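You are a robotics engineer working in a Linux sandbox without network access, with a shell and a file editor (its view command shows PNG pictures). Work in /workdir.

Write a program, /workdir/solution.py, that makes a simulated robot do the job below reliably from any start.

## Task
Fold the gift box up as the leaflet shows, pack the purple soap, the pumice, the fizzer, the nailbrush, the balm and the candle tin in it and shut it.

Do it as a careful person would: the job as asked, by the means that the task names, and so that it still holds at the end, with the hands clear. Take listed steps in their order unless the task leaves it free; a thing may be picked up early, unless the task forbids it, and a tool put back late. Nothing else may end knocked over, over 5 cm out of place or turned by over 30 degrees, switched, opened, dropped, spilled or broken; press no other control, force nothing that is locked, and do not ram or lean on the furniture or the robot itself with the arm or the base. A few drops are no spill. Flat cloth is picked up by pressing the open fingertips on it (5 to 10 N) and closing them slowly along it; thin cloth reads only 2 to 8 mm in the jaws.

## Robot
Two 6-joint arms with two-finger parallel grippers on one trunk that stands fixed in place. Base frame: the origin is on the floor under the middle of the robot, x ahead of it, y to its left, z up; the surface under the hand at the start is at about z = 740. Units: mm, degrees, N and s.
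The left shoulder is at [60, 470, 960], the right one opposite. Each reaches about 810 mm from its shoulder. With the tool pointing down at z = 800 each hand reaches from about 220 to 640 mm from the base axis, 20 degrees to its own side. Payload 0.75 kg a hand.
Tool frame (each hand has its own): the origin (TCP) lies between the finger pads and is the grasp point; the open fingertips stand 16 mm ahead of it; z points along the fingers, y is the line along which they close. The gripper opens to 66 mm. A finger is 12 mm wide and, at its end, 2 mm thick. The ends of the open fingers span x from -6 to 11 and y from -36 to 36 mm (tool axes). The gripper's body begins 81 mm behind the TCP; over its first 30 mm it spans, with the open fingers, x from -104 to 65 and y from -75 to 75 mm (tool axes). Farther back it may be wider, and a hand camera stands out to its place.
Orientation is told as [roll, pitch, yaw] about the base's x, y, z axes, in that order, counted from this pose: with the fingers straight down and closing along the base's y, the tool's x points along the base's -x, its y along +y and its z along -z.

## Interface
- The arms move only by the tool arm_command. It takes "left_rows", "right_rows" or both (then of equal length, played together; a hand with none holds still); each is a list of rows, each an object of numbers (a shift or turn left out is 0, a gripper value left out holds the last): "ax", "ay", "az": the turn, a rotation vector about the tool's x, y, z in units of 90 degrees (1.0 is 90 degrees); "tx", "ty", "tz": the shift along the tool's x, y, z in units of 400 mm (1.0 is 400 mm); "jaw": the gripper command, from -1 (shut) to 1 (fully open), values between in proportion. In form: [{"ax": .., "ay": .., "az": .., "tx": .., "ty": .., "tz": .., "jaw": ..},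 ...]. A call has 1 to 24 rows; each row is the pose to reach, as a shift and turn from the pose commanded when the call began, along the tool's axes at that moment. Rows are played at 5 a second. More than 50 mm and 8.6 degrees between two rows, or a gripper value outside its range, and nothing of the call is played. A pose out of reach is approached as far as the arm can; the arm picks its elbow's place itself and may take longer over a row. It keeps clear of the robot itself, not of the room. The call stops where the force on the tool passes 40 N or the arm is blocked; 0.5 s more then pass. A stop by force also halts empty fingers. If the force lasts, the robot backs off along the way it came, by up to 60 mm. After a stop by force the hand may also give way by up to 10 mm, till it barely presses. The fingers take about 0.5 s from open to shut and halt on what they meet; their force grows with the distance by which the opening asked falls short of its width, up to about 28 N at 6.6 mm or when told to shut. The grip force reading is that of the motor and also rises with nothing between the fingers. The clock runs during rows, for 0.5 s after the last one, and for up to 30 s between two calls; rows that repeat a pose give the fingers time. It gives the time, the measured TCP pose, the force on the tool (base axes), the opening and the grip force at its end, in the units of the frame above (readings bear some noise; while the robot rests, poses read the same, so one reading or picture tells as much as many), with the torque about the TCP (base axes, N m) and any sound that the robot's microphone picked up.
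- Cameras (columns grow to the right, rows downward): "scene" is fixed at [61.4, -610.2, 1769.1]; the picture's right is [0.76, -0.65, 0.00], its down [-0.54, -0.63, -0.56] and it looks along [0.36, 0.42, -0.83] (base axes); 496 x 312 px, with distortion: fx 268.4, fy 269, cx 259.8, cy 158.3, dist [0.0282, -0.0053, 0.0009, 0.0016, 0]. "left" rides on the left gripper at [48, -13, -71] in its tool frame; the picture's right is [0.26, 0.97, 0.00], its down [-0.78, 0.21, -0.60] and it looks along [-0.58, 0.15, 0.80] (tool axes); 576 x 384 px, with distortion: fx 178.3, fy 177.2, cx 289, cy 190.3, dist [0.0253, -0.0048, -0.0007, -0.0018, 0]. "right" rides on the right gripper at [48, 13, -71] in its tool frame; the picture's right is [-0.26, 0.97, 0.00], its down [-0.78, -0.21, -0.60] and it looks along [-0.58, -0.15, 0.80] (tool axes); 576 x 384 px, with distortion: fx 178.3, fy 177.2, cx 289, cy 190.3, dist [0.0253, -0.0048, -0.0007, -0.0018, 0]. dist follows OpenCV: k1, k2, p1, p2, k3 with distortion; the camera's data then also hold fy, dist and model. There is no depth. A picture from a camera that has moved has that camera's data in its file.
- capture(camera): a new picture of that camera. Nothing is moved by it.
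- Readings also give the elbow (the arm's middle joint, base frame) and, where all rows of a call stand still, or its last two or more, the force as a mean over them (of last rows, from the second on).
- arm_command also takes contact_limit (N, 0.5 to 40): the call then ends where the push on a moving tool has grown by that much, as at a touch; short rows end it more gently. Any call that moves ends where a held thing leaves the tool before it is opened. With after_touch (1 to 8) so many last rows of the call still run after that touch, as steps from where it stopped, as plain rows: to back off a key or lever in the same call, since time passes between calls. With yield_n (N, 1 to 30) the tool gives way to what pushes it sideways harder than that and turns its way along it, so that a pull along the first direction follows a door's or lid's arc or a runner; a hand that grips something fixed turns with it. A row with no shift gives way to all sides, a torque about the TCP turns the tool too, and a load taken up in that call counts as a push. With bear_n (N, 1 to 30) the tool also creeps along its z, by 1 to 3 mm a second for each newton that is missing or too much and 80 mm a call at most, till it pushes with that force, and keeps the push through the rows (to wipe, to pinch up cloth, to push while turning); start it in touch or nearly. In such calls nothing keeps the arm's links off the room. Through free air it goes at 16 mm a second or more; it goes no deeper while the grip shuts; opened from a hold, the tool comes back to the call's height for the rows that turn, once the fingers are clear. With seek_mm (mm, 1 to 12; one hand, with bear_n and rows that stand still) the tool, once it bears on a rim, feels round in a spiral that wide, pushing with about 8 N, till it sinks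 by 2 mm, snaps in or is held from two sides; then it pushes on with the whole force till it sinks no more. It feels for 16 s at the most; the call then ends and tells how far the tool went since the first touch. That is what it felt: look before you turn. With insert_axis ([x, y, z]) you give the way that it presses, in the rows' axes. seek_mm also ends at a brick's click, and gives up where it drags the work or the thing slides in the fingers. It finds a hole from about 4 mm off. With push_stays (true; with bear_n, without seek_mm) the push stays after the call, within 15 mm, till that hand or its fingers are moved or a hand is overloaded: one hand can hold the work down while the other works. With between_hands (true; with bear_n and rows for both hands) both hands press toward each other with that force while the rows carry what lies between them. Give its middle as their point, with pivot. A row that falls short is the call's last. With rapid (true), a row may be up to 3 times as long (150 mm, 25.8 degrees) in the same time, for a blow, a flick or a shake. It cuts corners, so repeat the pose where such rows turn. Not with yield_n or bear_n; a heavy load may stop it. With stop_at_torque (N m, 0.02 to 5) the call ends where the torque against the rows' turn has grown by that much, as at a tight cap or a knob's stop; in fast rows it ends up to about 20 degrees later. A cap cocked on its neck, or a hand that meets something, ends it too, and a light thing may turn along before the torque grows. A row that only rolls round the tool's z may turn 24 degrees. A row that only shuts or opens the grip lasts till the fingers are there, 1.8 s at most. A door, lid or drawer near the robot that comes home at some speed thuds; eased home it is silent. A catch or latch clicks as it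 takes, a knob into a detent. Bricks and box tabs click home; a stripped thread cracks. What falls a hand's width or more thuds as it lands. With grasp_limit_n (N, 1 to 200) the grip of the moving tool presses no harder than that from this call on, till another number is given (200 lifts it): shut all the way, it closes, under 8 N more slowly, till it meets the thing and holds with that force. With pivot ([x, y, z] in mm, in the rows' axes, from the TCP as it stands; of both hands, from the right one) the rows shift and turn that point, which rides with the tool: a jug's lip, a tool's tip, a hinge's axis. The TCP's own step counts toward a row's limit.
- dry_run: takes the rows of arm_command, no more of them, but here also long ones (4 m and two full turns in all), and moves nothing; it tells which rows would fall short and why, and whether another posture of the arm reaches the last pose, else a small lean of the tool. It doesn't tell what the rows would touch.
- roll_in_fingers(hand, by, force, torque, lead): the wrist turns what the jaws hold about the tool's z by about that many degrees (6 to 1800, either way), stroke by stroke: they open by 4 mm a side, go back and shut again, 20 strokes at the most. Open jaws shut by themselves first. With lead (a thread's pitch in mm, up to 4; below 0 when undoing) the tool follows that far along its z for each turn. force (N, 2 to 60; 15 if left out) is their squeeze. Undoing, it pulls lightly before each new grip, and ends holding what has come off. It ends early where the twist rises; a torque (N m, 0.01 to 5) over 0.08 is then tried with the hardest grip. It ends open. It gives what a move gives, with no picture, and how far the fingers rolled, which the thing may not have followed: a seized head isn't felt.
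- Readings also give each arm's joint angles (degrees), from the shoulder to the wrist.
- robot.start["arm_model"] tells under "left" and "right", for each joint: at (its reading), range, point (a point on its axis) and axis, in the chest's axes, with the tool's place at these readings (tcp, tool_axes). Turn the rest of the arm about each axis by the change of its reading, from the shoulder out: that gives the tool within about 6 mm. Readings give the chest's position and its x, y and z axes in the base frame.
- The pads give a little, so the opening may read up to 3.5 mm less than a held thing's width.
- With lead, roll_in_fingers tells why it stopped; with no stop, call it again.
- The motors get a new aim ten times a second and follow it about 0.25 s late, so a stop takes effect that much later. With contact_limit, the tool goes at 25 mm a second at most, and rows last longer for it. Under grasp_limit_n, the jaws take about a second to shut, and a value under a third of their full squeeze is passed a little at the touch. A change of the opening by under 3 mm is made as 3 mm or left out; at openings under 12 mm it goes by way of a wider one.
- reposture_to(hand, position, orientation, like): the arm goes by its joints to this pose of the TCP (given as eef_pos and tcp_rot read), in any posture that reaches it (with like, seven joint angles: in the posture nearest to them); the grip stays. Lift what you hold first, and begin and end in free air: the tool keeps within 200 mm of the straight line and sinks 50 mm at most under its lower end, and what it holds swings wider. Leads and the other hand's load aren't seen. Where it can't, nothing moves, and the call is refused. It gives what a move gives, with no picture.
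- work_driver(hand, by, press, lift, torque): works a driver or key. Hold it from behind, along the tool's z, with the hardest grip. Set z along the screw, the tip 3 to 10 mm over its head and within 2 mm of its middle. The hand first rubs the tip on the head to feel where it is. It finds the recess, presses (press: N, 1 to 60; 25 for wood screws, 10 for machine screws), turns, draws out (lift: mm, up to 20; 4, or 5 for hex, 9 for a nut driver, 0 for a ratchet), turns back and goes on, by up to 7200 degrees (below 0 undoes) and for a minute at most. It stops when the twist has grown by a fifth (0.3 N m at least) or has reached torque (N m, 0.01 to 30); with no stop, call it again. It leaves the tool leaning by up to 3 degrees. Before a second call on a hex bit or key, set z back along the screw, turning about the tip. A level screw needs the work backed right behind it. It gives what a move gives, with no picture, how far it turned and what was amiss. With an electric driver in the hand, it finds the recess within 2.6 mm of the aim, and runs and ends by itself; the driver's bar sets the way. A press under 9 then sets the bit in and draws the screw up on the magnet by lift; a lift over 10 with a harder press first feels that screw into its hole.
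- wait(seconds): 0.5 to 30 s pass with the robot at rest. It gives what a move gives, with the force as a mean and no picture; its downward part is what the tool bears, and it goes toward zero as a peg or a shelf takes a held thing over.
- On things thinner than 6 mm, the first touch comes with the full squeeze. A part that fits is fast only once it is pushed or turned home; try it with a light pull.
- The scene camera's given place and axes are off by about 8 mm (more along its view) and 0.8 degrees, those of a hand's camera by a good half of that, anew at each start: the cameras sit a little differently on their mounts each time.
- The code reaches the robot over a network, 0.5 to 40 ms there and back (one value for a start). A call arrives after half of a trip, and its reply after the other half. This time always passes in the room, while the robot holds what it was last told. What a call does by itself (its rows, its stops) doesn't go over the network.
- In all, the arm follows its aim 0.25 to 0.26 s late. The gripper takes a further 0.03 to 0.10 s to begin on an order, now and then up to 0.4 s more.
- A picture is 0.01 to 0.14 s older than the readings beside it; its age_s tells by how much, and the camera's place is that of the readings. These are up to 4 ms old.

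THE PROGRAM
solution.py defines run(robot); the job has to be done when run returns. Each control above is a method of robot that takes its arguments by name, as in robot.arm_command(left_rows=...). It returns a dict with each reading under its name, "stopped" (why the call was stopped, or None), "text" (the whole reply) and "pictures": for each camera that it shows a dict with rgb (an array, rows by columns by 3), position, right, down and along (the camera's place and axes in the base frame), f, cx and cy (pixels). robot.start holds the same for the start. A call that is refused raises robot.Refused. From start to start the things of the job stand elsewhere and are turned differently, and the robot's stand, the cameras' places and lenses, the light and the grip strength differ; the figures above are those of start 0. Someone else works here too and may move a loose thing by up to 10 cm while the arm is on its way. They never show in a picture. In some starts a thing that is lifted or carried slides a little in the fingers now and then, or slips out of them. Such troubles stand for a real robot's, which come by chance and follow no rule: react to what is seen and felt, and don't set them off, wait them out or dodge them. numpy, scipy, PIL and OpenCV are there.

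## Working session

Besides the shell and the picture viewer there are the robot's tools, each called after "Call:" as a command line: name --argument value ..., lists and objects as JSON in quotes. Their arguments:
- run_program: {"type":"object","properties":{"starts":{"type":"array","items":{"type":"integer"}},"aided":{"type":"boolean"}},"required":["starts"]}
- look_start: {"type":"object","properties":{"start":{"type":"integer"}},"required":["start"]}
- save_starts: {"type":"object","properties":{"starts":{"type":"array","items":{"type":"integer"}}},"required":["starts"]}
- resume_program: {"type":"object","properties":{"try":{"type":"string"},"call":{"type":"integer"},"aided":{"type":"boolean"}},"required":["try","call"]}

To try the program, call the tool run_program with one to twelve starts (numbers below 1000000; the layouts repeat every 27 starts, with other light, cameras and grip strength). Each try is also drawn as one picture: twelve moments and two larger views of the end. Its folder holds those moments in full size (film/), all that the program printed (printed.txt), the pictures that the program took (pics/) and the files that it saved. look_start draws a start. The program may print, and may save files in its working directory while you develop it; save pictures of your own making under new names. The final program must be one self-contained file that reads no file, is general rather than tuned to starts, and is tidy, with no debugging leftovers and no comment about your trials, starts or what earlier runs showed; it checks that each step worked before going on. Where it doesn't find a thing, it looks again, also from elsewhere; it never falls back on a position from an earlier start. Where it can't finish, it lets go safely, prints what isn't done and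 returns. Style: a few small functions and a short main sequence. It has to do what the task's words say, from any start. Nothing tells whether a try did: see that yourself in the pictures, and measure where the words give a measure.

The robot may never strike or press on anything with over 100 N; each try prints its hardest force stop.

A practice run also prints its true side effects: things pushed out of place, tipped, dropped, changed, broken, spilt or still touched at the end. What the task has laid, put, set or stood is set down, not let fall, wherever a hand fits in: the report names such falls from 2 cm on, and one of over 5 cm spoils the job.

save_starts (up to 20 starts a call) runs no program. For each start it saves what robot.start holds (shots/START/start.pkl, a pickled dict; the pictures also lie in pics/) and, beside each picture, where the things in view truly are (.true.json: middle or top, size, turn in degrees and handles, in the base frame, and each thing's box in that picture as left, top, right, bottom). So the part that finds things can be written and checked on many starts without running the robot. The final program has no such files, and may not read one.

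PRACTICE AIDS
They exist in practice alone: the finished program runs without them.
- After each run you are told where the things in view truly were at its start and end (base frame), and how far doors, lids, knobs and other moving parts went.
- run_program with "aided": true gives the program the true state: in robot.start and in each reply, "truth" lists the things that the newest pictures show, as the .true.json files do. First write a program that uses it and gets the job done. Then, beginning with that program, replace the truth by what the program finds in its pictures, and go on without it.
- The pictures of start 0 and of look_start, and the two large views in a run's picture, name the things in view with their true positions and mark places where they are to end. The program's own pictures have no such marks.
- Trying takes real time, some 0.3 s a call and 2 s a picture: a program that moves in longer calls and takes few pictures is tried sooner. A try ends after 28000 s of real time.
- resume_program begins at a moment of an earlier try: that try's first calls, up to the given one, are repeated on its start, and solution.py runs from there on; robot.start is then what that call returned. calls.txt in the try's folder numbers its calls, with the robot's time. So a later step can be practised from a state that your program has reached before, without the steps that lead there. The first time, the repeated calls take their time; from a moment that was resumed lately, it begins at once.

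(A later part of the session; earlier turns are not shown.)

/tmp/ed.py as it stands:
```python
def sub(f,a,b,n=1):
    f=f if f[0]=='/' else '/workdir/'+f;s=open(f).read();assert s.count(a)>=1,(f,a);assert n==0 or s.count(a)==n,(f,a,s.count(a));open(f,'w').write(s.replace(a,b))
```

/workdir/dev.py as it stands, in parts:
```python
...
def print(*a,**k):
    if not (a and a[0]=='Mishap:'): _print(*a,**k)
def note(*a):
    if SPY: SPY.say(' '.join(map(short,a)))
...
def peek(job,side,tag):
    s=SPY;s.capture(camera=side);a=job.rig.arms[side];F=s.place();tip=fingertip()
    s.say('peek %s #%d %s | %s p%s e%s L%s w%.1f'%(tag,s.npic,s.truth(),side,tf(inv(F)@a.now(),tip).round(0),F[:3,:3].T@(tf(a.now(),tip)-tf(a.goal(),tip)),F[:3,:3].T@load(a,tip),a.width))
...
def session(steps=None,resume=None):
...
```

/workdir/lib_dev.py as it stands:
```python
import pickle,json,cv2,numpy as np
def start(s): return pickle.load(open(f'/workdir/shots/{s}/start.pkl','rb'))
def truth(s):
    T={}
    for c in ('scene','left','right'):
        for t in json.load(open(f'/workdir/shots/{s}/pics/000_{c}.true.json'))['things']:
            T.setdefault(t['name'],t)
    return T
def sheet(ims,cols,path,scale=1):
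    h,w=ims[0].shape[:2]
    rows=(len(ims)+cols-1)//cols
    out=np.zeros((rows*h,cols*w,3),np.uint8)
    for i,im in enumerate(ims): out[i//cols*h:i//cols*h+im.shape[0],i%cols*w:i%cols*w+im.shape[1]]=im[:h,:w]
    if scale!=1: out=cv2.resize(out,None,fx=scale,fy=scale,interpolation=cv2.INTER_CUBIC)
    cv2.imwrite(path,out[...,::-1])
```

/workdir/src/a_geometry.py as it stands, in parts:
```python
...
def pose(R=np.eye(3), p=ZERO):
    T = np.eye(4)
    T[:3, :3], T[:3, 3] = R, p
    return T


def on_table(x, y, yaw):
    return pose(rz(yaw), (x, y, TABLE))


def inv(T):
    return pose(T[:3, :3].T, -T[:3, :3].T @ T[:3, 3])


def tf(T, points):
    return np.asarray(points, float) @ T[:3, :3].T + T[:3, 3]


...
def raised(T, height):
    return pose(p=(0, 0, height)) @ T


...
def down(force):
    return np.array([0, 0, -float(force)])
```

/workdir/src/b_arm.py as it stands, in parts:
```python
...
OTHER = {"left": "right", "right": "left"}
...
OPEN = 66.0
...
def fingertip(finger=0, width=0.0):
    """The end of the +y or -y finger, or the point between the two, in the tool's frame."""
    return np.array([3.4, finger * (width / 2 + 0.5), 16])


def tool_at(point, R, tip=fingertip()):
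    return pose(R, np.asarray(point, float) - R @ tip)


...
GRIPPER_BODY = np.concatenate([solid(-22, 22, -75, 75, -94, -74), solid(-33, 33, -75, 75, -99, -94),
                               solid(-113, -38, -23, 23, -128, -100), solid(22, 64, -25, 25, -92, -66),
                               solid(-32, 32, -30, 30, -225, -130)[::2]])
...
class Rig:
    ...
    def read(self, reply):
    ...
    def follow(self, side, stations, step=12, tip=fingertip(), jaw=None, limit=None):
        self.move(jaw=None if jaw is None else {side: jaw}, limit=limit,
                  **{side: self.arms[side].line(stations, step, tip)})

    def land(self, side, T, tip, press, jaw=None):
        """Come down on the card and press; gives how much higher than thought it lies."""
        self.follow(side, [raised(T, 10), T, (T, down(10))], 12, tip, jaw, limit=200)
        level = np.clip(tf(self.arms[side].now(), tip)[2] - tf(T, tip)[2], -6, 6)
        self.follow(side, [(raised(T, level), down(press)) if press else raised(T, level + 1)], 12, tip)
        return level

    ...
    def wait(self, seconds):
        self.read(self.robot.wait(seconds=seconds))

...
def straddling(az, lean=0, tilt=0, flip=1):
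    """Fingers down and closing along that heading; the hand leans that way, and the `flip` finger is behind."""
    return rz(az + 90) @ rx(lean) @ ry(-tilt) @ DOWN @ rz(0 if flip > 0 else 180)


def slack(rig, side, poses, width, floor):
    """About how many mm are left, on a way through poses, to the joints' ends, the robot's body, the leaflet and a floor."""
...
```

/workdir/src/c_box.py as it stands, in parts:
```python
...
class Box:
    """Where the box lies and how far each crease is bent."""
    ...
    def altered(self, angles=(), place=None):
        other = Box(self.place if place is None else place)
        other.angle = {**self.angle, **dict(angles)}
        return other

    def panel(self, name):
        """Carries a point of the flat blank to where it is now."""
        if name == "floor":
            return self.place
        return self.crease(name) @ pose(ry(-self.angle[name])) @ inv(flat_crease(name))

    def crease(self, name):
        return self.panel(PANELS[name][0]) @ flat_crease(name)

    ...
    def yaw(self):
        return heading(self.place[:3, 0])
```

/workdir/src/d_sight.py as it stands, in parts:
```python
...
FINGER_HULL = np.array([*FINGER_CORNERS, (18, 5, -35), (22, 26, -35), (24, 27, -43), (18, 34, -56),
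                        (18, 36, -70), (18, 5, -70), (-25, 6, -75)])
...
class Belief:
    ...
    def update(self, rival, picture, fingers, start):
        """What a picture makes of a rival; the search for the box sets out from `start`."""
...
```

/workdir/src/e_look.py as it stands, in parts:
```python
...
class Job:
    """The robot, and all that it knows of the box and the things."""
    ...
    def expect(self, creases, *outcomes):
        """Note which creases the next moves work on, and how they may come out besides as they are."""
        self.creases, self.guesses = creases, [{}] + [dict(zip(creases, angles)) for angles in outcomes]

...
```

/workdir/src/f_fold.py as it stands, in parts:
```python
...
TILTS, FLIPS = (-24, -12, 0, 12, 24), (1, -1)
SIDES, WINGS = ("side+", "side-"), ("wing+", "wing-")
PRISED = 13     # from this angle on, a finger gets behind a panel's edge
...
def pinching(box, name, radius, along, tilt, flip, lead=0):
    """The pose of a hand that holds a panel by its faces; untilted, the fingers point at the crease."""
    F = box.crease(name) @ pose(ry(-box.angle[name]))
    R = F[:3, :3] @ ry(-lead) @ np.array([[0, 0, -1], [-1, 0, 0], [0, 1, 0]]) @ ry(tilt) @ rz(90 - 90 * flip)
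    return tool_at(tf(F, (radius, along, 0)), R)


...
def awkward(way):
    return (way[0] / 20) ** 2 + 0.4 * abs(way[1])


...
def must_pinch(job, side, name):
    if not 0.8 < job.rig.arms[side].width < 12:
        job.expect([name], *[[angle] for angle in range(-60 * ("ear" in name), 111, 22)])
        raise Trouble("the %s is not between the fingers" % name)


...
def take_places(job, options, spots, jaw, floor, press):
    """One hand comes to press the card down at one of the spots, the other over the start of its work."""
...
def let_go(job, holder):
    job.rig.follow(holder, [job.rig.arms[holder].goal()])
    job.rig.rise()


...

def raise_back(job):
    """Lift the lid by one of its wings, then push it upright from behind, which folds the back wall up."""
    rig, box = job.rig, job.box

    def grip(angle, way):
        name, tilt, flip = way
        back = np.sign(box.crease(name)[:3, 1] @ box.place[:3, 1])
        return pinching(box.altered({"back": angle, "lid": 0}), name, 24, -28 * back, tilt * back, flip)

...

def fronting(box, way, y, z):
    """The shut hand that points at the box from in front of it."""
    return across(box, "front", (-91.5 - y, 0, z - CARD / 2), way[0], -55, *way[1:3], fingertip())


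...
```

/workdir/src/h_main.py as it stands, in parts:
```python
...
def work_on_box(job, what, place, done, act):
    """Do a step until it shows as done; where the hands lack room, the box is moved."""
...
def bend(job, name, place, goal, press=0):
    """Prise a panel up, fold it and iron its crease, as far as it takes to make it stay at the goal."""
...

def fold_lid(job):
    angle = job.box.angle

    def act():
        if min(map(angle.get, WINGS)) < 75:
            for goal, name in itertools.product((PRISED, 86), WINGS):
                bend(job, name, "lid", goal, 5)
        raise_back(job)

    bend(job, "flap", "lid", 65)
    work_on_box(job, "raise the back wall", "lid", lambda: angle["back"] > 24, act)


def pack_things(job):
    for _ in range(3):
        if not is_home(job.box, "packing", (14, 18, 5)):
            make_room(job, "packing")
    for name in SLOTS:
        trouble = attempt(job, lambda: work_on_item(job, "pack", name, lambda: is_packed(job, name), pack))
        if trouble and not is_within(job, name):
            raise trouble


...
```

```bash
cd /workdir && for d in runs/092_*; do echo $d $(ls $d | tr '\n' ' ') $(grep -m1 "== fold up the flap" $d/log.txt | cut -c1-70); done; d=$(ls -d runs/092_* | head -1); awk '/== fold up the flap/{p=1} /== pack/{p=0} p' $d/log.txt | cut -c1-210 | head -90
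```

```text
runs/092_start406 calls.txt film film.png log.pkl log.txt pics printed.txt solution.py states.pkl 447 778 == fold up the flap | box (395,-45,-0) front=88 rim=88 inner
runs/092_start408 calls.txt film film.png log.pkl log.txt pics printed.txt solution.py states.pkl 462 805 == fold up the flap | box (395,-46,-1) front=90 rim=88 inner
runs/092_start410 calls.txt film film.png log.pkl log.txt pics printed.txt solution.py states.pkl 463 802 == fold up the flap | box (394,-40,-1) front=88 rim=88 inner
runs/092_start412 calls.txt film film.png log.pkl log.txt pics printed.txt solution.py states.pkl 401 693 == fold up the flap | box (396,-42,0) front=88 rim=88 inner=
runs/092_start414 calls.txt film film.png log.pkl log.txt pics printed.txt solution.py states.pkl 433 761 == fold up the flap | box (395,43,-179) front=88 rim=88 inne
runs/092_start416 calls.txt film film.png log.pkl log.txt pics printed.txt solution.py states.pkl 400 708 == fold up the flap | box (395,-43,-0) front=89 rim=88 inner
runs/092_start418 calls.txt film film.png log.pkl log.txt pics printed.txt solution.py states.pkl 441 760 == fold up the flap | box (394,-44,-1) front=89 rim=88 inner
runs/092_start420 calls.txt film film.png log.pkl log.txt pics printed.txt solution.py states.pkl 427 732 == fold up the flap | box (395,-44,-1) front=88 rim=88 inner
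runs/092_start422 calls.txt film film.png log.pkl log.txt pics printed.txt solution.py states.pkl 449 773 == fold up the flap | box (394,42,180) front=88 rim=88 inner
runs/092_start424 calls.txt film film.png log.pkl log.txt pics printed.txt solution.py states.pkl 508 860 == fold up the flap | box (394,-46,-1) front=89 rim=88 inner
runs/092_start425 calls.txt film film.png log.pkl log.txt pics printed.txt solution.py states.pkl 404 691 == fold up the flap | box (392,-44,-1) front=89 rim=88 inner
runs/092_start426 calls.txt film film.png log.pkl log.txt pics printed.txt solution.py states.pkl 460 790 == fold up the flap | box (399,-46,-1) front=89 rim=88 inner
 447  778 == fold up the flap | box (395,-45,-0) front=88 rim=88 inner=92 s+=88 be+=90 fe+=90 s-=89 be-=89 fe-=89
 447  778 score ((30,left))
 454  790 fit check #92 l ok (50, 0) err(-3,-5,-1) flap=-1~1.7/0 be-=89~2.4/82
 461  803 lever flap left (0,0,1) level 1.3 lean 48 w 39.8 drift -5.5 trim 0.0
 462  804 slip left
 462  804 slip right
 468  814 fit review #93 l ok (46, 1) err(-5,-4,-0) be-=89~3.1/82
 468  814 == fold up the flap | box (394,-49,-0) front=88 rim=88 inner=92 flap=20 s+=88 be+=90 fe+=90 s-=89 be-=89 fe-=89
 468  814 score ((30,left))
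 473  817 fit check #94 l ok (49, 0) err(-4,-5,-0) flap=20~1.8/22 be-=89~3.1/82
 477  825 stand flap left (0,0,1,14) level 0.8 w 2.0
 479  832 leant flap w 2.0
 483  839 fit review #95 l ok (45, 5) err(-4,-5,-1) flap=78~1.5/78 be-=89~3.7/82 R77:-5 20:-56
 483  839 == raise the back wall | box (393,-50,-1) front=88 rim=88 inner=92 flap=78 s+=88 be+=90 fe+=90 s-=89 be-=89 fe-=89
 483  839 == fold up the wing+ | box (393,-50,-1) front=88 rim=88 inner=92 flap=78 s+=88 be+=90 fe+=90 s-=89 be-=89 fe-=89
 483  839 score ((30,left))
 486  844 fit check #96 l ok (54, 2) err(-5,-5,-1) w+=-1~1.8/1 be-=89~3.7/82
 491  854 lever wing+ left (0,0,1) level 0.5 lean 24 w 27.4 drift -7.9 trim 0.0
 496  860 fit check #97 l ok (56, 6) err(-5,-4,-1) w+=-0~2.3/8 be-=89~3.7/82
 503  875 lever wing+ left (0,0,1) level -0.2 lean 48 w 39.3 drift -9.4 trim 0.0
 504  877 slip left
 504  877 slip right
 510  885 fit review #98 l ok (65, 12) err(-6,-5,-1) w+=20~2.4/30 be-=89~4.2/82
 510  885 == fold up the wing- | box (385,-52,1) front=86 rim=88 inner=92 flap=78 s+=88 w+=20 be+=89 fe+=90 s-=89 be-=89 fe-=89
 510  885 score ((13,left))
 515  890 fit check #99 l ok (86, 7) err(-4,-6,-1) w+=25~1.6/30 w-=-1~1.9/1 be-=89~4.3/82
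 522  904 lever wing- left (0,0,-1) level 0.8 lean 48 w 39.8 drift -6.2 trim 0.0
 523  906 slip left
 523  906 slip right
 529  914 fit review #100 l ok (110, 5) err(-5,-5,-0) be-=88~4.4/82
 529  914 == fold up the wing+ | box (388,-53,1) front=85 rim=88 inner=92 flap=77 s+=89 w+=27 be+=90 fe+=90 s-=90 w-=19 be-=88 fe-=89
 529  914 score ((30,left))
 534  919 fit check #101 l ok (49, 3) err(-5,-6,-1) w+=26~2.2/30 be-=88~4.4/82
 537  926 stand wing+ left (0,0,1,20) level 0.0 w 2.0
 539  933 leant wing+ w 2.0
 543  940 fit review #102 l ok (60, 6) err(-5,-3,-0) w+=76~1.4/79 be-=88~4.8/82 R75:-7 26:-56
 543  940 == fold up the wing+ | box (388,-50,1) front=84 rim=88 inner=92 flap=77 s+=88 w+=76 be+=89 fe+=90 s-=90 w-=22 be-=88 fe-=89
 543  940 score ((30,left))
 548  954 ironed wing+ left (0,0,1) [-39.4   1.8  15.1]
 551  959 fit review #103 l ok (19, 0) err(-5,-6,-0) w+=89~6.8/91 be-=88~5.2/82 R90:-0 79:-1 112:-47
 554  963 fit review #104 l ok (101, 11) err(-3,-5,-1) front=84~4.1/89 w+=92~1.6/91? be-=88~5.2/82 R92:-1 91:-1 93:-47
 554  963 == fold up the wing- | box (390,-52,1) front=84 rim=88 inner=92 flap=78 s+=88 w+=92 be+=89 fe+=90 s-=90 w-=21 be-=88 fe-=89
 554  963 score ((23,left))
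 557  968 fit check #105 l ok (86, 5) err(-3,-6,-1) w-=21~1.6/23 be-=88~5.2/82
 561  981 stand wing- left (0,0,-1,15) level 1.1 w 2.2
 563  988 leant wing- w 2.0
 567  995 fit review #106 l ok (75, 11) err(-5,-5,-0) w-=78~1.1/78 be-=87~4.1/82 R48:-27 22:-29
 567  995 == fold up the wing- | box (386,-53,1) front=82 rim=86 inner=92 flap=77 s+=88 w+=91 be+=88 fe+=90 s-=90 w-=78 be-=87 fe-=89
 567  995 score ((30,left))
 572 1011 ironed wing- left (0,0,1) [-38.6  -2.2  15.1]
 575 1015 fit review #107 l ok (26, 0) err(-5,-2,-1) w-=91~2.0/92 be-=87~4.5/82 R91:-0 91:-2 112:-28
 575 1015 left gap 23 room 30 23
 577 1018 fit check #108 r ok (48, 3) err(-6,1,-1) front=84~3.6/89 back=0~2.0/-0?
 581 1023 fit check #109 l ok (24, 2) err(-2,-3,-1) back=-0~0.6/-0?
 588 1039 fit raise_back #110 l ok (31, 2) err(-4,-2,-1) back=16~1.1/17? R16:-0 16:-1
 588 1039 score ((22,left))
 599 1066 fit review #111 l BAD (18, 23) err(-3,-2,-1) back=16~9.1/17? R17:0 40:0
 599 1066 fit review #112 r ok (47, 3) err(-5,-4,-1) front=85~3.7/89 back=40~9.1/17? R16:-0 17:-0
 604 1078 fit review #113 l BAD BAFFLED (20, 117) err(-34,34,-15) tilt2 back=40~9.1/17? R16:-0 17:-0
 605 1078 fit review #114 r BAD BAFFLED (11, 81) err(-34,34,-15) tilt2 back=40~9.1/17? R16:-0 17:-0
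 608 1082 fit review #115 l BAD BAFFLED (4, 53) err(-32,32,-14) front=85~3.7/89 back=40~9.1/17? R16:-0 17:-0
 609 1082 fit review #116 r BAD BAFFLED (9, 55) err(-32,32,-14) front=85~3.7/89 back=40~9.1/17? R16:-0 17:-0
 612 1088 fit review #117 l BAD (0, 1) err(-32,32,-14) front=85~3.7/89 back=40~9.1/17? R16:-0 17:-0
 613 1088 fit review #118 r BAD (0, 1) err(-32,32,-14) front=85~3.7/89 back=40~9.1/17? R16:-0 17:-0
 616 1093 fit review #119 l BAD BAFFLED (5, 89) err(-32,32,-14) front=85~3.7/89 back=40~9.1/17? R16:-0 17:-0
 617 1093 fit review #120 r BAD BAFFLED (9, 79) err(-32,32,-14) front=85~3.7/89 back=40~9.1/17? R16:-0 17:-0
 620 1100 fit review #121 l BAD BAFFLED (16, 100) err(-32,32,-14) back=40~9.1/17? R16:-0 17:-0
 621 1100 fit review #122 r BAD (19, 19) err(-32,32,-14) back=40~9.1/17? R16:-0 17:-0
 625 1107 fit review #123 l BAD BAFFLED (34, 63) err(-18,14,-7) front=85~3.7/89 back=40~9.1/17? flap=77~2.6/67 R16:-0 17:-0
 626 1107 fit review #124 r BAD BAFFLED (3, 75) err(-18,14,-7) front=85~3.7/89 back=40~9.1/17? flap=77~2.6/67 R16:-0 17:-0
 626 1107 score ((28,left),(30,right))
 631 1116 fit check #125 r BAD BAFFLED (45, 61) err(-18,14,-7) front=85~3.8/89 back=40~9.1/27 s-=89~2.6/89
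 631 1116 TROUBLE the box does not lie as it did
 635 1120 fit review #126 r BAD (77, 63) err(-18,14,-7) front=85~4.3/89 back=40~9.3/27 s-=89~9.4/89 R89:0
 639 1125 fit review #127 l ok (86, 10) err(-6,-3,-1) flap=72~1.4/67 s-=90~2.2/89? R90:-1
 640 1125 fit review #128 r ok (44, 21) err(-6,-3,-1) flap=71~1.2/67 s-=90~1.9/89? R90:-1
 640 1125 score ((25,left),(30,right))
 644 1130 fit check #129 r BAD BAFFLED (32, 69) err(-6,-3,-1) s-=90~2.8/89
 647 1135 stand side- right (0,0,1,22) level 0.0 w 2.0
 652 1144 fit review #130 r BAD (80, 44) err(-5,-1,-0) s-=90~9.4/89 R90:0
 656 1151 fit review #131 l ok (72, 8) err(-4,-4,-1) s-=89~4.2/89? R89:-0
 657 1151 fit review #132 r ok (40, 16) err(-4,-4,-1) s-=91~1.9/89? R91:-0
```

```bash
cd /workdir; grep -n "FINGER_HULL" -A3 src/d_sight.py | head -14; python3 - <<'E'
import glob,re
n=m=0
for f in sorted(glob.glob('runs/0[6-9]*/log.txt')):
    t=open(f).read()
    if '== shut the lid' in t:
        n+=1;m+='raise_back' in t[t.index('== shut the lid'):]
print(n,'shuts;',m,'with a second raise')
for f in sorted(glob.glob('runs/092*/log.txt')):
    L=[l for l in open(f) if '== pack' in l]
    if L: print(f[5:17],re.findall(r'box \S+|back=\S+|lid=\S+|flap=\S+|w[+-]=\S+',L[0]))
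E
grep -n "back\|lid\|flap\|wing" src/g_pack.py
```

```text
8:FINGER_HULL = np.array([*FINGER_CORNERS, (18, 5, -35), (22, 26, -35), (24, 27, -43), (18, 34, -56),
9-                        (18, 36, -70), (18, 5, -70), (-25, 6, -75)])
10-
11-
--
67:        for points in (*self.fingers(FINGER_HULL), tf(arm.now(), arm.load)):
68-            self.blank_out(points, 9)
69-        other = rig.arms[OTHER[side]]
70-        hand, elbow = tf(other.now(), hand_points(other.width)), chain(other.side, other.q)[1][2]
56 shuts; 1 with a second raise
092_start406 ['box (403,3,-10)', 'back=25', 'flap=70', 'w+=89', 'w-=92']
092_start408 ['box (402,-6,-9)', 'back=26', 'flap=66', 'w+=88', 'w-=94']
092_start410 ['box (402,3,-9)', 'back=32', 'flap=78', 'w+=94', 'w-=94']
092_start412 ['box (401,6,-9)', 'back=33', 'flap=78', 'w+=91', 'w-=92']
092_start414 ['box (402,-4,-171)', 'back=38', 'flap=77', 'w+=92', 'w-=87']
092_start416 ['box (402,4,-9)', 'back=33', 'flap=77', 'w+=91', 'w-=93']
092_start418 ['box (401,5,-9)', 'back=36', 'flap=70', 'w+=85', 'w-=94']
092_start420 ['box (401,4,-9)', 'back=32', 'flap=78', 'w+=93', 'w-=94']
092_start422 ['box (403,-5,-171)', 'back=34', 'flap=78', 'w+=93', 'w-=88']
092_start424 ['box (401,-10,-9)', 'back=25', 'flap=70', 'w+=89', 'w-=93']
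092_start425 ['box (401,4,-9)', 'back=33', 'flap=79', 'w+=88', 'w-=92']
092_start426 ['box (403,4,-10)', 'back=34', 'flap=79', 'w+=93', 'w-=93']
22:    """Whether a thing was laid in the box, not dropped, and leaves room for the wings and the flap."""
120:    def stroke(side, tilt, swing, roll):
121:        turn = rz(heading(top - shoulder(side)) + swing)
150:            past_lid = [pose(p=(0, spot[1] - place[1, 3], 45)) @ grip] if job.box.angle["back"] > 10 else []
151:            path = past_lid + [raised(end, 45)]
153:                poses = [eyeing(grip), grip, raised(grip, 70), *past_lid, end, raised(end, 70)]
167:    """A thing's place in the box; those on the lid's side of the table go to the back."""
175:    """Carry a thing low, round the raised lid, into its place in the box."""
180:        job.expect(["back"], [0], [14])
```

```bash
cd /workdir && sed -n 4,10p src/d_sight.py; sed -n 138,205p src/g_pack.py; grep -l "raise_back" $(grep -l "== shut the lid" runs/0[6-9]*/log.txt) | while read f; do awk -v f=$f '/== shut the lid/{p=1} p&&/raise_back/{print f; exit}' $f; done; cat > /tmp/clr.py <<'E'
import os;os.makedirs('/tmp/fk',exist_ok=True);os.chdir('/tmp/fk')
exec(open('/workdir/dev.py').read())
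H=FINGER_HULL;hull=ConvexHull(H);rng=np.random.default_rng(0)
P=np.concatenate([rng.dirichlet([.4]*3,400)@H[s] for s in hull.simplices])
P=P+[0,1.2,0];F=np.r_[P,P*[1,-1,1]]
box=Box(on_table(0,0,0))
for r,al in ((32,37),(34,38),(35,40)):
  for tau in (0,15,30,45):
    o=[]
    for flip in FLIPS:
      for a in (140,150,156,162):
        b=box.altered({'wing+':a});T=pinching(b,'wing+',r,al,90-tau,flip)
        Q=tf(inv(b.place)@T,F);m=(Q[:,1]<316)&(abs(Q[:,0])<84);B=tf(inv(b.place)@T,GRIPPER_BODY)
        o.append('%5.1f'%(Q[m,2].min()-3))
      o.append('body y %.0f |'%B[:,1].min())
    print(r,al,tau,*o)
E
python3 /tmp/clr.py
```

```text
NAMES = list(PANELS)
HULLS = [ConvexHull(PANELS[name][3]).equations for name in NAMES]
HULLS = np.array([np.resize(hull, (max(map(len, HULLS)), 3)) for hull in HULLS])
FINGER_CORNERS = np.array([(8.4, 0.7, 16.2), (17.4, 21.6, -29.7), (-1.7, 0.3, 15.7), (-24.7, 6.5, -48.8)])
FINGER_HULL = np.array([*FINGER_CORNERS, (18, 5, -35), (22, 26, -35), (24, 27, -43), (18, 34, -56),
                        (18, 36, -70), (18, 5, -70), (-25, 6, -75)])

    rig, place = job.rig, job.items[name]
    others = cKDTree([p[:3, 3] for other, p in job.items.items() if other != name])
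    row = [np.array([x, y * np.sign(place[1, 3]), TABLE]) for x in range(280, 621, 20) for y in (490, 510)]
    spots = [(min(others.query(p)[0], 130) - 0.02 * np.linalg.norm(p - place[:3, 3]), p) for p in row
             if is_handy(job, p) and others.query(p)[0] > 75 and rig.table.is_bare(p + [0, 40 * np.sign(p[1]), 0])]
    spots = sorted(spots, key=lambda s: -s[0])[:8:2]

    def options(side):
        for (merit, spot), (way, cost) in itertools.product(spots, ways):
            turn = heading(spot - shoulder(side)) - heading(place[:3, 3] - shoulder(side))
            target = on_table(*spot[:2], heading(place[:3, 0]) + turn)
            grip, end = gripping_item(place, way), gripping_item(target, way)
            past_lid = [pose(p=(0, spot[1] - place[1, 3], 45)) @ grip] if job.box.angle["back"] > 10 else []
            path = past_lid + [raised(end, 45)]
            if rig.arms[side].reaches(grip):
                poses = [eyeing(grip), grip, raised(grip, 70), *past_lid, end, raised(end, 70)]
                yield poses, cost - 0.5 * merit + brushing(grip, path[0]), OPEN, 24, (way, path, target)

    ways, brushing = item_ways(name, range(-40, 41, 10), (-23, -17, -9, 0, 9, 17, 23), (-24, -12, 0, 12, 24)), clash(job, name)
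    try:
        side, (way, path, target) = choose(rig, options)
    except NoRoom:
        return drag(job, name)
    take(job, side, name, way)
    rig.follow(side, path, 25)
    set_down(job, side, name, gripping_item(target, way), target)


def slot(job, name):
    """A thing's place in the box; those on the lid's side of the table go to the back."""
    if not job.halves:
        first, second = np.split(np.array([outline_in_box(job, other)[:, 1].mean() for other in SLOTS]), 2)
        job.halves = dict(zip(SLOTS, np.repeat([44, -35] if first.sum() > second.sum() else [-35, 44], 3)))
    return job.box.place @ pose(rz(SLOTS[name][1] + 90), (SLOTS[name][0], job.halves[name], 0))


def pack(job, name):
    """Carry a thing low, round the raised lid, into its place in the box."""
    rig, box, place = job.rig, job.box, job.items[name]
    (u, v), within, brushing = outline_in_box(job, name).mean(0)[:2], is_within(job, name), clash(job, name)
    if not (within or is_handy(job, place[:3, 3])):
        park(job, name)
        job.expect(["back"], [0], [14])
        return job.review()
    near = -148 * np.sign(box.place[0, 0])
    lane = [(0.75 * near, 420, 60), (near, 320, 74), (near, 200, 78), (0.87 * near, 90, 78)]
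    corners = [] if within else lane if v > 100 else [(np.clip(u, -50, 50), -160, 72)]

    def route(flip, turn):
        """Above the table, above the walls, and on the floor of the box."""
        R = ry(-13 * (v > 100)) @ straddling(box.yaw() + 90 - 90 * flip)
        end = gripping_item(slot(job, name), (turn, 0, 0), CARD)
        return [tool_at(box.point(*corner), R) for corner in corners] + [raised(end, 70), end]

    def options(side):
        grips = [(gripping_item(place, way), way) for way, _ in item_ways(name)]
        return [([eyeing(grip), grip, *path, eyeing(path[-1])],
                 0.05 * np.linalg.norm(untwist(inv(grip) @ path[0])[3:]) + brushing(grip, path[0]), width_of(name), 60, (way, flip, turn))
                for flip in FLIPS for turn in (90, 270) for path in [route(flip, turn)] for grip, way in grips
                if np.linalg.norm(untwist(inv(path[0]) @ path[-1])[3:]) < 100]

    side, (way, flip, turn) = choose(rig, options)
    take(job, side, name, way, CARD * within)
    rig.follow(side, [raised(rig.arms[side].goal(), 28 * within)] + route(flip, turn)[:-1], 25)
    job.belief.loosen(3, {})
    job.belief.fit(Picture(rig, side))
    set_down(job, side, name, route(flip, turn)[-1], slot(job, name))
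    job.laid.add(name)
runs/095_start422/log.txt
32 37 0   5.1   1.6  -2.6  -6.8 body y 364 |  -4.3  -8.8 -11.3 -13.8 body y 364 |
32 37 15  10.9   5.8   0.6  -4.8 body y 346 |   2.6  -3.1  -6.4  -9.7 body y 362 |
32 37 30  15.2   9.5   3.0  -4.3 body y 323 |   8.3   1.4  -2.8  -7.0 body y 324 |
32 37 45  15.7  11.5   5.1  -4.7 body y 297 |  13.7   5.3   0.1  -5.1 body y 282 |
34 38 0   6.4   2.9  -1.3  -5.6 body y 365 |  -2.4  -7.1  -9.9 -12.5 body y 365 |
34 38 15  12.3   6.9   1.6  -3.7 body y 347 |   4.4  -1.4  -4.9  -8.4 body y 363 |
34 38 30  16.5  10.5   3.9  -3.4 body y 324 |   9.9   2.8  -1.5  -5.8 body y 325 |
34 38 45  17.0  12.5   6.0  -3.8 body y 298 |  15.1   6.5   1.2  -4.1 body y 283 |
35 40 0   7.4   4.0  -0.3  -4.7 body y 367 |  -0.2  -5.0  -7.9 -10.6 body y 367 |
35 40 15  13.2   7.5   2.3  -2.9 body y 349 |   5.8  -0.1  -3.7  -7.2 body y 365 |
35 40 30  17.1  11.2   4.8  -2.4 body y 326 |  11.0   3.9  -0.4  -4.7 body y 327 |
35 40 45  17.7  13.0   6.7  -3.0 body y 300 |  15.9   7.5   2.3  -3.0 body y 285 |
```

```bash
cd /workdir && python3 - <<'E'
exec(open('/tmp/ed.py').read())
s=open('src/f_fold.py').read()
a=s.index('def raise_back(job):');b=s.index('def fronting(')
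new='''FLOOR_SPOTS = [(0, -10), (-30, -10), (30, -10)]


def lifting(box, total, way):
    """The open hand with its outer finger under the prised flap, and farther on behind the lid, which is raised so far."""
    along, under, lean = (np.interp(total, [0, 20, 45, 94], values) for values in (
        [340, 322, 305, 300], [-1, 3, 4, 2], [52, 52, 48, 28]))
    point = tf(box.altered({"back": total, "lid": 0}).panel("lid"), (way[0], along, -under))
    return tool_at(point, straddling(box.yaw() - 90, -lean, *way[1:]), fingertip(way[2], OPEN))


def raise_back(job):
    """Scoop the lid up by its flap and push it upright, which folds the back wall up."""
    rig, box = job.rig, job.box
    start = max(0, box.angle["back"] + box.angle["lid"] - 6) * (box.angle["back"] > 8)

    def outside(total, way):
        return pose(p=box.altered({"back": total, "lid": 0}).panel("lid")[:3, 1] * (lifting_reach(total))) @ lifting(box, total, way)

    job.expect(["back", "lid"], [17, 0], [33, 3])
    side, way = take_places(job, lambda hand: [
        ([outside(start, way)] + [lifting(box, a, way) for a in (start, 50, 94)], awkward(way), OPEN, 8, (outside(start, way), way))
        for way in itertools.product((-30, 0, 30), TILTS, FLIPS)], FLOOR_SPOTS, OPEN, 62, 16)
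    tip = fingertip(way[2], OPEN)
    level = 0 if start else rig.land(side, outside(0, way), tip, 3)
    peek(job, side, "landed")
    rig.follow(side, [(raised(T, level), down(3 * (start == 0))) for T in (outside(start, way), lifting(box, start, way))], 8, tip)
    peek(job, side, "under")
    for angles in np.split(np.linspace(start, 94, 12), 3):
        rig.follow(side, [raised(lifting(box, a, way), level) for a in angles], 15)
        peek(job, side, "lifted")
    rig.wait(3)
    peek(job, side, "held")
    rig.follow(side, [lifting(box, a, way) for a in np.linspace(94, 30, 5)] + [outside(30, way)], 20)
    peek(job, side, "out")
    let_go(job, OTHER[side])


def lifting_reach(total):
    return np.interp(total, [0, 20, 45], [32, 52, 70])


def wring(job, name, grips, far, rest):
    """Pinch a panel of the lid, bend the creases to `far` by it and let go at `rest`, while the other hand holds the box down."""
    rig, box = job.rig, job.box

    def path(grip, *stages):
        angles = [[{**box.angle, **stage}[crease] for crease in far] for stage in stages]
        return [pinching(box.altered(zip(far, between)), name, *grip) for between in np.linspace(*angles, 10)]

    def backed(T):
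        return T @ pose(p=(0, 0, -40))

    side, grip = take_places(job, lambda hand: [
        ([backed(poses[0])] + poses[::3], cost, 40, 8, (backed(poses[0]), grip))
        for grip, cost in grips for poses in [path(grip, {}, far)]], FLOOR_SPOTS, 40, 62, 16)
    there, back = path(grip, {}, far), path(grip, far, rest)
    note("wring", name, side, grip)
    rig.follow(side, [backed(there[0]), there[0]])
    peek(job, side, "astride")
    rig.follow(side, there[:1], jaw=0)
    must_pinch(job, side, name)
    peek(job, side, "pinched")
    rig.follow(side, there[:6])
    peek(job, side, "half")
    rig.follow(side, there[6:])
    rig.wait(4)
    peek(job, side, "wrung")
    must_pinch(job, side, name)
    rig.follow(side, back)
    rig.follow(side, back[-1:] * 3 + [backed(back[-1])], jaw=[26])
    peek(job, side, "left")
    let_go(job, OTHER[side])


def fold_wing(job, name):
    """Twist a wing round by its far corner."""
    end = np.sign(job.box.crease(name)[:3, 1] @ job.box.panel("lid")[:3, 1])
    job.expect([name], [48], [77], [88])
    wring(job, name, [((34, 38 * end, (90 - tilt) * end, end), (30 - tilt) / 3) for tilt in (15, 22, 30)], {name: 160}, {name: 90})


def fold_flap(job):
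    """Take the flap by its edge and lean it far over the lid, which dips meanwhile."""
    job.expect(["flap"], [48], [77])
    grips = [((24, *way), awkward(way)) for way in itertools.product((-25, 0, 25), (-10, 0, 10), FLIPS)]
    wring(job, "flap", grips, {"back": 25, "lid": -22, "flap": 142}, {"back": 30, "lid": 0, "flap": 80})


'''
open('src/f_fold.py','w').write(s[:a]+new+s[b:])
s=open('src/h_main.py').read()
a=s.index('def fold_lid(job):');b=s.index('def pack_things(')
new='''def fold_lid(job):
    angle = job.box.angle

    def act():
        if angle["back"] < 8:
            bend(job, "flap", "lid", PRISED)
        raise_back(job)

    work_on_box(job, "raise the back wall", "lid", lambda: angle["back"] > 24, act)
    for name in WINGS:
        work_on_box(job, "fold in the " + name, "lid", lambda: angle[name] >= 84, lambda: fold_wing(job, name))
    work_on_box(job, "fold in the flap", "lid", lambda: angle["flap"] >= 65, lambda: fold_flap(job))


'''
open('src/h_main.py','w').write(s[:a]+new+s[b:])
E
cat > /tmp/rch.py <<'E'
import os,sys;os.makedirs('/tmp/fk',exist_ok=True);os.chdir('/tmp/fk');sys.path.insert(0,'/workdir')
exec(open('/workdir/dev.py').read())
from lib_dev import start
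class R: pass
r=R();r.start=dict(start(0));job=Job(r);rig=job.rig;box=job.box
box.angle.update({'side+':89,'side-':89,'front':89,'rim':88,'inner':92,'flap':22})
for P in ((395,-45,0),(410,-10,-3),(400,5,-9),(390,10,0)):
  box.place=on_table(*P);print('place',P)
  box.angle.update(back=0,lid=0)
  o=[(round(slack(rig,'left',[lifting(box,a,w) for a in (0,50,94)],66,8)),w) for w in itertools.product((-30,0,30),TILTS,FLIPS)]
  print(' lift',sorted(o,reverse=True)[:5])
  for back in (25,38):
    box.angle.update(back=back,lid=2)
    for name in WINGS:
      end=np.sign(box.crease(name)[:3,1]@box.panel('lid')[:3,1]);o=[]
      for fl in (end,-end):
        for tau in (0,15,22,30):
          Ts=[pinching(box.altered({name:a}),name,34,38*end,(90-tau)*end,fl) for a in (0,40,80,120,160)]
          o.append(round(slack(rig,'left',[Ts[0]@pose(p=(0,0,-40))]+Ts,40,8)))
      print(' ',back,name,o[:4],o[4:])
    o=[]
    for w in itertools.product((-25,0,25),(-10,0,10),FLIPS):
      Ts=[pinching(box.altered(dict(zip(('back','lid','flap'),a))),'flap',24,*w) for a in np.linspace((back,2,22),(25,-22,142),5)]
      o.append((round(slack(rig,'left',[Ts[0]@pose(p=(0,0,-40))]+Ts,40,8)),w))
    print('  ',back,'flap',sorted(o,reverse=True)[:4])
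E
python3 /tmp/rch.py
```

```text
place (395, -45, 0)
 lift [(16, (30, 0, 1)), (16, (0, 0, 1)), (16, (-30, 0, 1)), (12, (30, 12, 1)), (12, (0, 12, 1))]
  25 wing+ [30, 30, 30, 9] [-145, -125, -110, -85]
  25 wing- [30, 11, 1, -5] [-144, -122, -5, -11]
   25 flap [(28, (25, 0, -1)), (28, (0, 0, -1)), (28, (-25, 0, -1)), (25, (25, 10, -1))]
  38 wing+ [30, 12, -1, -21] [-145, -122, -105, -75]
  38 wing- [30, 24, 5, -6] [-142, -101, -59, -11]
   38 flap [(28, (25, 0, -1)), (28, (0, 0, -1)), (28, (-25, 0, -1)), (25, (25, 10, -1))]
place (410, -10, -3)
 lift [(16, (30, 0, 1)), (16, (0, 0, 1)), (16, (-30, 0, 1)), (12, (30, 12, 1)), (12, (0, 12, 1))]
  25 wing+ [30, 30, 6, -13] [-145, -129, -1, -19]
  25 wing- [30, 30, 21, 9] [-144, -127, -5, -14]
   25 flap [(28, (25, 0, -1)), (28, (0, 0, -1)), (28, (-25, 0, -1)), (25, (25, 10, -1))]
  38 wing+ [30, 8, -11, -16] [-145, -127, -114, -22]
  38 wing- [30, 30, 25, 5] [-143, -114, -90, -41]
   38 flap [(28, (25, 0, -1)), (28, (0, 0, -1)), (28, (-25, 0, -1)), (25, (25, 10, -1))]
place (400, 5, -9)
 lift [(16, (30, 0, 1)), (16, (0, 0, 1)), (16, (-30, 0, 1)), (12, (30, 12, 1)), (12, (0, 12, 1))]
  25 wing+ [30, -3, -19, -50] [-145, -13, -25, -55]
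  25 wing- [30, 30, 30, 30] [-145, -131, -121, -7]
   25 flap [(28, (25, 0, -1)), (28, (0, 0, -1)), (28, (-25, 0, -1)), (25, (25, 10, -1))]
  38 wing+ [30, -4, -17, -48] [-145, -130, -23, -54]
  38 wing- [30, 30, 30, 22] [-22, -122, -106, -78]
   38 flap [(28, (25, 0, -1)), (28, (0, 0, -1)), (28, (-25, 0, -1)), (25, (25, 10, -1))]
place (390, 10, 0)
 lift [(16, (30, 0, 1)), (16, (0, 0, 1)), (16, (-30, 0, 1)), (12, (30, 12, 1)), (12, (0, 12, 1))]
  25 wing+ [30, 30, 30, 15] [-145, -128, -115, -95]
  25 wing- [30, 7, 0, -10] [-144, -125, -5, -16]
   25 flap [(28, (25, 0, -1)), (28, (0, 0, -1)), (28, (-25, 0, -1)), (25, (25, 10, -1))]
  38 wing+ [30, 27, 16, -1] [-145, -124, -109, -81]
  38 wing- [30, 30, 18, -2] [-20, -109, -79, -7]
   38 flap [(28, (25, 0, -1)), (28, (0, 0, -1)), (28, (-25, 0, -1)), (25, (25, 10, -1))]
```

```bash
cd /workdir && python3 - <<'E'
exec(open('/tmp/ed.py').read())
sub('src/f_fold.py','(30 - tilt) / 3) for tilt in (15, 22, 30)]','30 - tilt) for tilt in (0, 8, 15, 22, 30)]')
E
cat > stub.sh <<'E'
#!/bin/bash
# stub.sh steps run call
echo "exec(open('/workdir/dev.py').read())
run=session([$1],('$2',$3))" > /workdir/solution.py
E
chmod +x stub.sh; ./stub.sh fold_lid 092_start410 463; cat solution.py
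```

```text
exec(open('/workdir/dev.py').read())
run=session([fold_lid],('092_start410',463))
```

Call:
resume_program --try "092_start410" --call 463 --aided true

```text
start 410: the program ran to its end; ended at 1149 s after 227 calls; force stops 0; side effects: none; picture: runs/098_start410/film.png
truly, at the start (base frame, mm): gift box middle [377.0, -16.0, 741.0], turned 29.0 degrees; purple soap middle [510.0, 285.0, 750.0], turned 171.0 degrees; gift box inside top [376.0, -14.0, 743.0], turned 29.0 degrees; pumice middle [414.0, 361.0, 750.0], turned 137.0 degrees; fizzer middle [418.0, -518.0, 749.0], turned -70.0 degrees; nailbrush middle [401.0, -311.0, 751.0], turned 23.0 degrees; balm middle [616.0, 198.0, 749.0], turned 84.0 degrees; candle tin middle [506.0, -274.0, 749.0], turned 169.0 degrees; gift box back wall middle [321.0, 87.0, 741.0], turned to -0.0 degrees (shut 90.0, open 0.0); gift box left front ear middle [335.0, -173.0, 741.0], turned to -0.0 degrees (shut 90.0, open 0.0); gift box lid middle [267.0, 185.0, 741.0], turned to -0.0 degrees (shut 90.0, open 0.0); gift box right back ear middle [419.0, 141.0, 741.0], turned to 0.0 degrees (shut 90.0, open 0.0); gift box wall top middle [447.0, -144.0, 741.0], turned to -0.0 degrees (shut 90.0, open 0.0); gift box inner wall middle [461.0, -169.0, 741.0], turned to -0.0 degrees (shut 90.0, open 0.0); gift box right lid wing middle [354.0, 237.0, 741.0], turned to 0.0 degrees (shut 90.0, open 0.0); gift box front wall middle [433.0, -118.0, 741.0], turned to -0.0 degrees (shut 90.0, open 0.0)
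truly, at the end (base frame, mm): gift box middle [389.0, -60.0, 741.0], turned -2.0 degrees; purple soap middle [486.0, 486.0, 750.0], turned -163.0 degrees; gift box inside top [389.0, -58.0, 743.0], turned -2.0 degrees; pumice middle [345.0, 508.0, 750.0], turned 168.0 degrees; fizzer middle [418.0, -518.0, 749.0], turned -70.0 degrees; nailbrush middle [269.0, -493.0, 751.0], turned -9.0 degrees; balm middle [631.0, 483.0, 749.0], turned 112.0 degrees; candle tin middle [552.0, -499.0, 749.0], turned 143.0 degrees; gift box lid flap middle [398.0, 216.0, 895.0], turned to 23.2 degrees (shut 90.0, open 0.0); gift box lid middle [396.0, 144.0, 818.0], turned to 21.7 degrees (shut 90.0, open 0.0); gift box right lid wing middle [498.0, 142.0, 820.0], turned to 0.5 degrees (shut 90.0, open 0.0); gift box wall top middle [385.0, -148.0, 793.0], turned to 85.5 degrees (shut 90.0, open 0.0); gift box left lid wing middle [294.0, 150.0, 820.0], turned to 0.4 degrees (shut 90.0, open 0.0); gift box front wall middle [385.0, -152.0, 767.0], turned to 89.5 degrees (shut 90.0, open 0.0); gift box inner wall middle [385.0, -145.0, 768.0], turned to 93.7 degrees (shut 90.0, open 0.0); gift box right side middle [475.0, -63.0, 767.0], turned to 89.0 degrees (shut 90.0, open 0.0)
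truly, parts that move: gift box back wall turns from 90 (shut) to 0 (open) degrees: -0 at the start, -0.5 to 2.5 on the way, -0 at the end; gift box left front ear turns from 90 (shut) to 0 (open) degrees: -0 at the start, -45.9 to 153.6 on the way, 89.6 at the end; gift box lid turns from 90 (shut) to 0 (open) degrees: -0 at the start, -0.8 to 47.5 on the way, 21.7 at the end; gift box right back ear turns from 90 (shut) to 0 (open) degrees: 0 at the start, -31.7 to 153.7 on the way, 89 at the end; gift box wall top turns from 90 (shut) to 0 (open) degrees: -0 at the start, -0.1 to 87.4 on the way, 85.5 at the end; gift box inner wall turns from 90 (shut) to 0 (open) degrees: -0 at the start, -0.1 to 131.5 on the way, 93.7 at the end; gift box right lid wing turns from 90 (shut) to 0 (open) degrees: 0 at the start, 0 to 0.7 on the way, 0.5 at the end; gift box front wall turns from 90 (shut) to 0 (open) degrees: -0 at the start, -0.2 to 90.6 on the way, 89.5 at the end
FAILED at raise the back wall : Trouble('could not raise the back wall') t=1149 cpu=11
```

```bash
cd /workdir; cut -c1-230 runs/098_start410/log.txt | head -48
```

```text
 463  802 == raise the back wall | box (394,-40,-1) front=88 rim=88 inner=92 s+=89 be+=90 fe+=91 s-=90 be-=89 fe-=89
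 463  802 == fold up the flap | box (394,-40,-1) front=88 rim=88 inner=92 s+=89 be+=90 fe+=91 s-=90 be-=89 fe-=89
 463  802 score ((30,left))
 470  814 fit check #1 l ok (51, 0) err(-1,5,1) flap=-0~1.5/0 be-=89~2.3/82
 477  827 lever flap left (0,0,1) level 0.9 lean 48 w 39.6 drift -4.3 trim 0.0
 478  829 slip left
 478  829 slip right
 484  838 fit review #2 l ok (52, 2) err(-1,5,0) be-=89~3.0/82
 484  838 left gap inf room 16 20
 490  850 fit check #3 r ok (68, 3) err(0,6,1) back=0~1.0/-0? lid=0~0.1/0?
 494  855 fit check #4 l ok (73, 4) err(2,5,1) back=0~0.3/-0? lid=0~0.1/0?
 497  858 peek landed #5 (394,-50,-1) fe-=90 rim=86 inner=93 front=89 flap=22 fe+=90 s-=89 be-=82 | left p[ -2. 358.  27.] e[0.4 0.8 0.4] L[ 1.  -1.1 -4.7] w64.8
 499  861 peek under #6 (394,-50,-1) fe-=90 rim=86 inner=93 front=89 flap=22 fe+=90 s-=89 be-=82 | left p[  1. 337.  27.] e[ 2.7 11.7  0.7] L[  5.   -9.  -10.6] w65.0
 501  864 peek lifted #7 (394,-50,-2) fe-=90 lid=12 rim=86 inner=93 front=89 flap=24 s-=89 be-=82 | left p[ -5. 286. 120.] e[ 1.1  3.1 -0.4] L[ 0.2 -1.6 -0.6] w66.0
 503  867 peek lifted #8 (394,-51,-2) fe-=90 lid=38 rim=86 inner=93 front=89 flap=24 s-=89 be-=83 | left p[ -1. 188. 203.] e[ 2.2  3.2 -0.4] L[ 0.4 -1.7 -0.3] w66.0
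 505  870 peek lifted #9 (394,-51,-2) fe-=90 rim=86 inner=93 front=89 flap=24 fe+=90 s-=89 be-=87 | left p[  2.  60. 226.] e[1.9 2.4 1.1] L[ 0.9 -2.  -1.3] w66.0
 507  874 peek held #10 (394,-51,-2) fe-=90 rim=86 inner=93 front=89 flap=24 fe+=90 s-=89 be-=87 | left p[  2.  60. 225.] e[1.8 2.1 1.1] L[ 1.1 -2.3 -1. ] w66.0
 510  880 peek out #11 (393,-52,-2) fe-=90 rim=86 inner=93 front=89 flap=24 fe+=90 s-=89 be-=87 | left p[ -6. 326. 164.] e[ 0.1  0.5 -0.5] L[-0.7  0.2  0.5] w66.0
 514  883 fit review #12 l ok (59, 15) err(1,5,1) back=34~5.5/-0? lid=4~6.9/38? R17:-54
 514  883 fit review #13 r ok (62, 7) err(0,6,1) back=28~3.7/-0? lid=12~4.7/38? R25:-54
 519  896 fit review #14 l ok (114, 16) err(-0,5,1) back=20~1.1/-0? lid=21~1.4/21 R20:-56
 519  896 == raise the back wall | box (394,-46,-1) front=86 rim=88 inner=92 back=20 lid=21 flap=21 s+=90 be+=89 fe+=91 s-=89 be-=87 fe-=89
 519  896 left gap inf room 30 20
 525  911 fit check #15 r ok (68, 6) err(0,6,1) back=21~1.6/-0? lid=21~1.4/21?
 529  916 fit check #16 l ok (72, 7) err(-0,5,1) back=20~1.3/-0? lid=21~1.3/21?
 530  916 peek landed #17 (394,-51,-2) fe-=90 rim=86 inner=93 front=89 flap=24 fe+=90 s-=89 be-=87 | left p[ -9. 310. 234.] e[-0.6  1.2 -1.9] L[-0.  -0.3  1. ] w66.0
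 532  920 peek under #18 (394,-51,-2) fe-=90 lid=21 rim=86 inner=93 front=89 flap=24 s-=89 be-=87 | left p[ -7. 258. 150.] e[0.1 0.7 0.5] L[ 2.5 -2.3 -1.4] w66.0
 534  922 peek lifted #19 (393,-52,-2) fe-=90 lid=26 rim=86 inner=93 front=89 flap=23 s-=89 be-=87 | left p[ -4. 212. 188.] e[0.4 0.5 0.3] L[-0.3  0.1 -0.3] w66.0
 536  924 peek lifted #20 (393,-52,-2) fe-=90 lid=36 rim=86 inner=93 front=89 flap=23 s-=89 be-=87 | left p[ -2. 139. 222.] e[1.  0.8 0.5] L[ 0.5 -1.  -0.3] w66.0
 538  927 peek lifted #21 (393,-52,-2) fe-=90 rim=86 inner=93 front=89 flap=23 fe+=90 s-=89 be-=87 | left p[  2.  59. 227.] e[2.6 2.  1.4] L[-0.2 -0.6 -0.8] w66.0
 540  930 peek held #22 (393,-52,-2) fe-=90 rim=86 inner=93 front=89 flap=23 fe+=90 s-=89 be-=87 | left p[  2.  58. 227.] e[2.6 1.5 1.4] L[-0.6 -0.1 -0.5] w66.0
 543  936 peek out #23 (393,-53,-2) fe-=90 rim=86 inner=93 front=89 flap=23 fe+=90 s-=89 be-=87 | left p[ -7. 325. 165.] e[0.9 0.8 0.4] L[-0.7 -0.1 -0.3] w66.0
 547  940 fit review #24 l ok (59, 3) err(-3,7,1) back=21~2.7/-0? lid=20~2.9/36? R23:-2 24:-3
 547  940 fit review #25 r ok (86, 2) err(-2,7,1) back=21~2.4/-0? lid=20~2.6/36? R22:-3 23:-4
 550  946 fit review #26 l ok (43, 2) err(-1,7,1) back=20~1.7/-0? lid=20~1.9/21 R21:-3 22:-5
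 550  946 == raise the back wall | box (392,-46,-1) front=86 rim=89 inner=92 back=20 lid=20 flap=22 s+=89 be+=90 fe+=91 s-=90 be-=87 fe-=89
 550  946 left gap inf room 30 20
 553  952 fit check #27 r ok (68, 5) err(-1,7,1) back=21~1.8/-0? lid=20~1.9/21?
 557  957 fit check #28 l ok (75, 4) err(-1,6,1) back=20~1.5/-0? lid=20~1.5/21?
 558  957 peek landed #29 (393,-53,-2) fe-=90 rim=86 inner=93 front=89 flap=23 fe+=90 s-=89 be-=87 | left p[ -9. 314. 231.] e[-0.4  0.8 -1.1] L[-0.1 -0.3  0.2] w66.0
 560  960 peek under #30 (392,-53,-2) fe-=90 lid=21 rim=86 inner=93 front=89 flap=23 s-=89 be-=87 | left p[ -6. 262. 148.] e[-0.3  0.6  1.1] L[ 3.1 -2.5 -2.6] w66.0
 562  963 peek lifted #31 (392,-54,-2) fe-=90 lid=32 rim=86 inner=93 front=89 flap=23 s-=89 be-=87 | left p[ -4. 216. 188.] e[1.3 1.4 1.7] L[ 0.4 -1.  -2.2] w66.0
 564  965 peek lifted #32 (392,-54,-2) fe-=90 lid=39 rim=86 inner=93 front=89 flap=23 s-=89 be-=87 | left p[ -1. 142. 222.] e[2.3 1.9 1.3] L[ 0.3 -1.3 -0.8] w66.0
 566  967 peek lifted #33 (392,-54,-2) fe-=90 rim=86 inner=93 front=89 flap=23 fe+=90 s-=89 be-=87 | left p[  0.  61. 227.] e[1.7 2.4 1.6] L[ 1.5 -2.8 -1.5] w66.0
 568  971 peek held #34 (392,-54,-2) fe-=90 rim=86 inner=93 front=89 flap=23 fe+=90 s-=89 be-=87 | left p[  0.  60. 227.] e[1.8 1.9 1.6] L[ 0.8 -1.8 -1.2] w66.0
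 571  977 peek out #35 (392,-54,-2) fe-=90 rim=86 inner=93 front=89 flap=23 fe+=90 s-=89 be-=87 | left p[ -7. 325. 165.] e[0.5 0.5 0.5] L[ 0.6 -0.6 -0.8] w66.0
 575  980 fit review #36 l ok (59, 2) err(-2,6,1) back=23~2.7/-0? lid=18~2.8/39? R22:-12 25:-16
 575  980 fit review #37 r ok (85, 2) err(-1,7,1) back=24~2.4/-0? lid=18~2.6/39? R22:-13 25:-16
```

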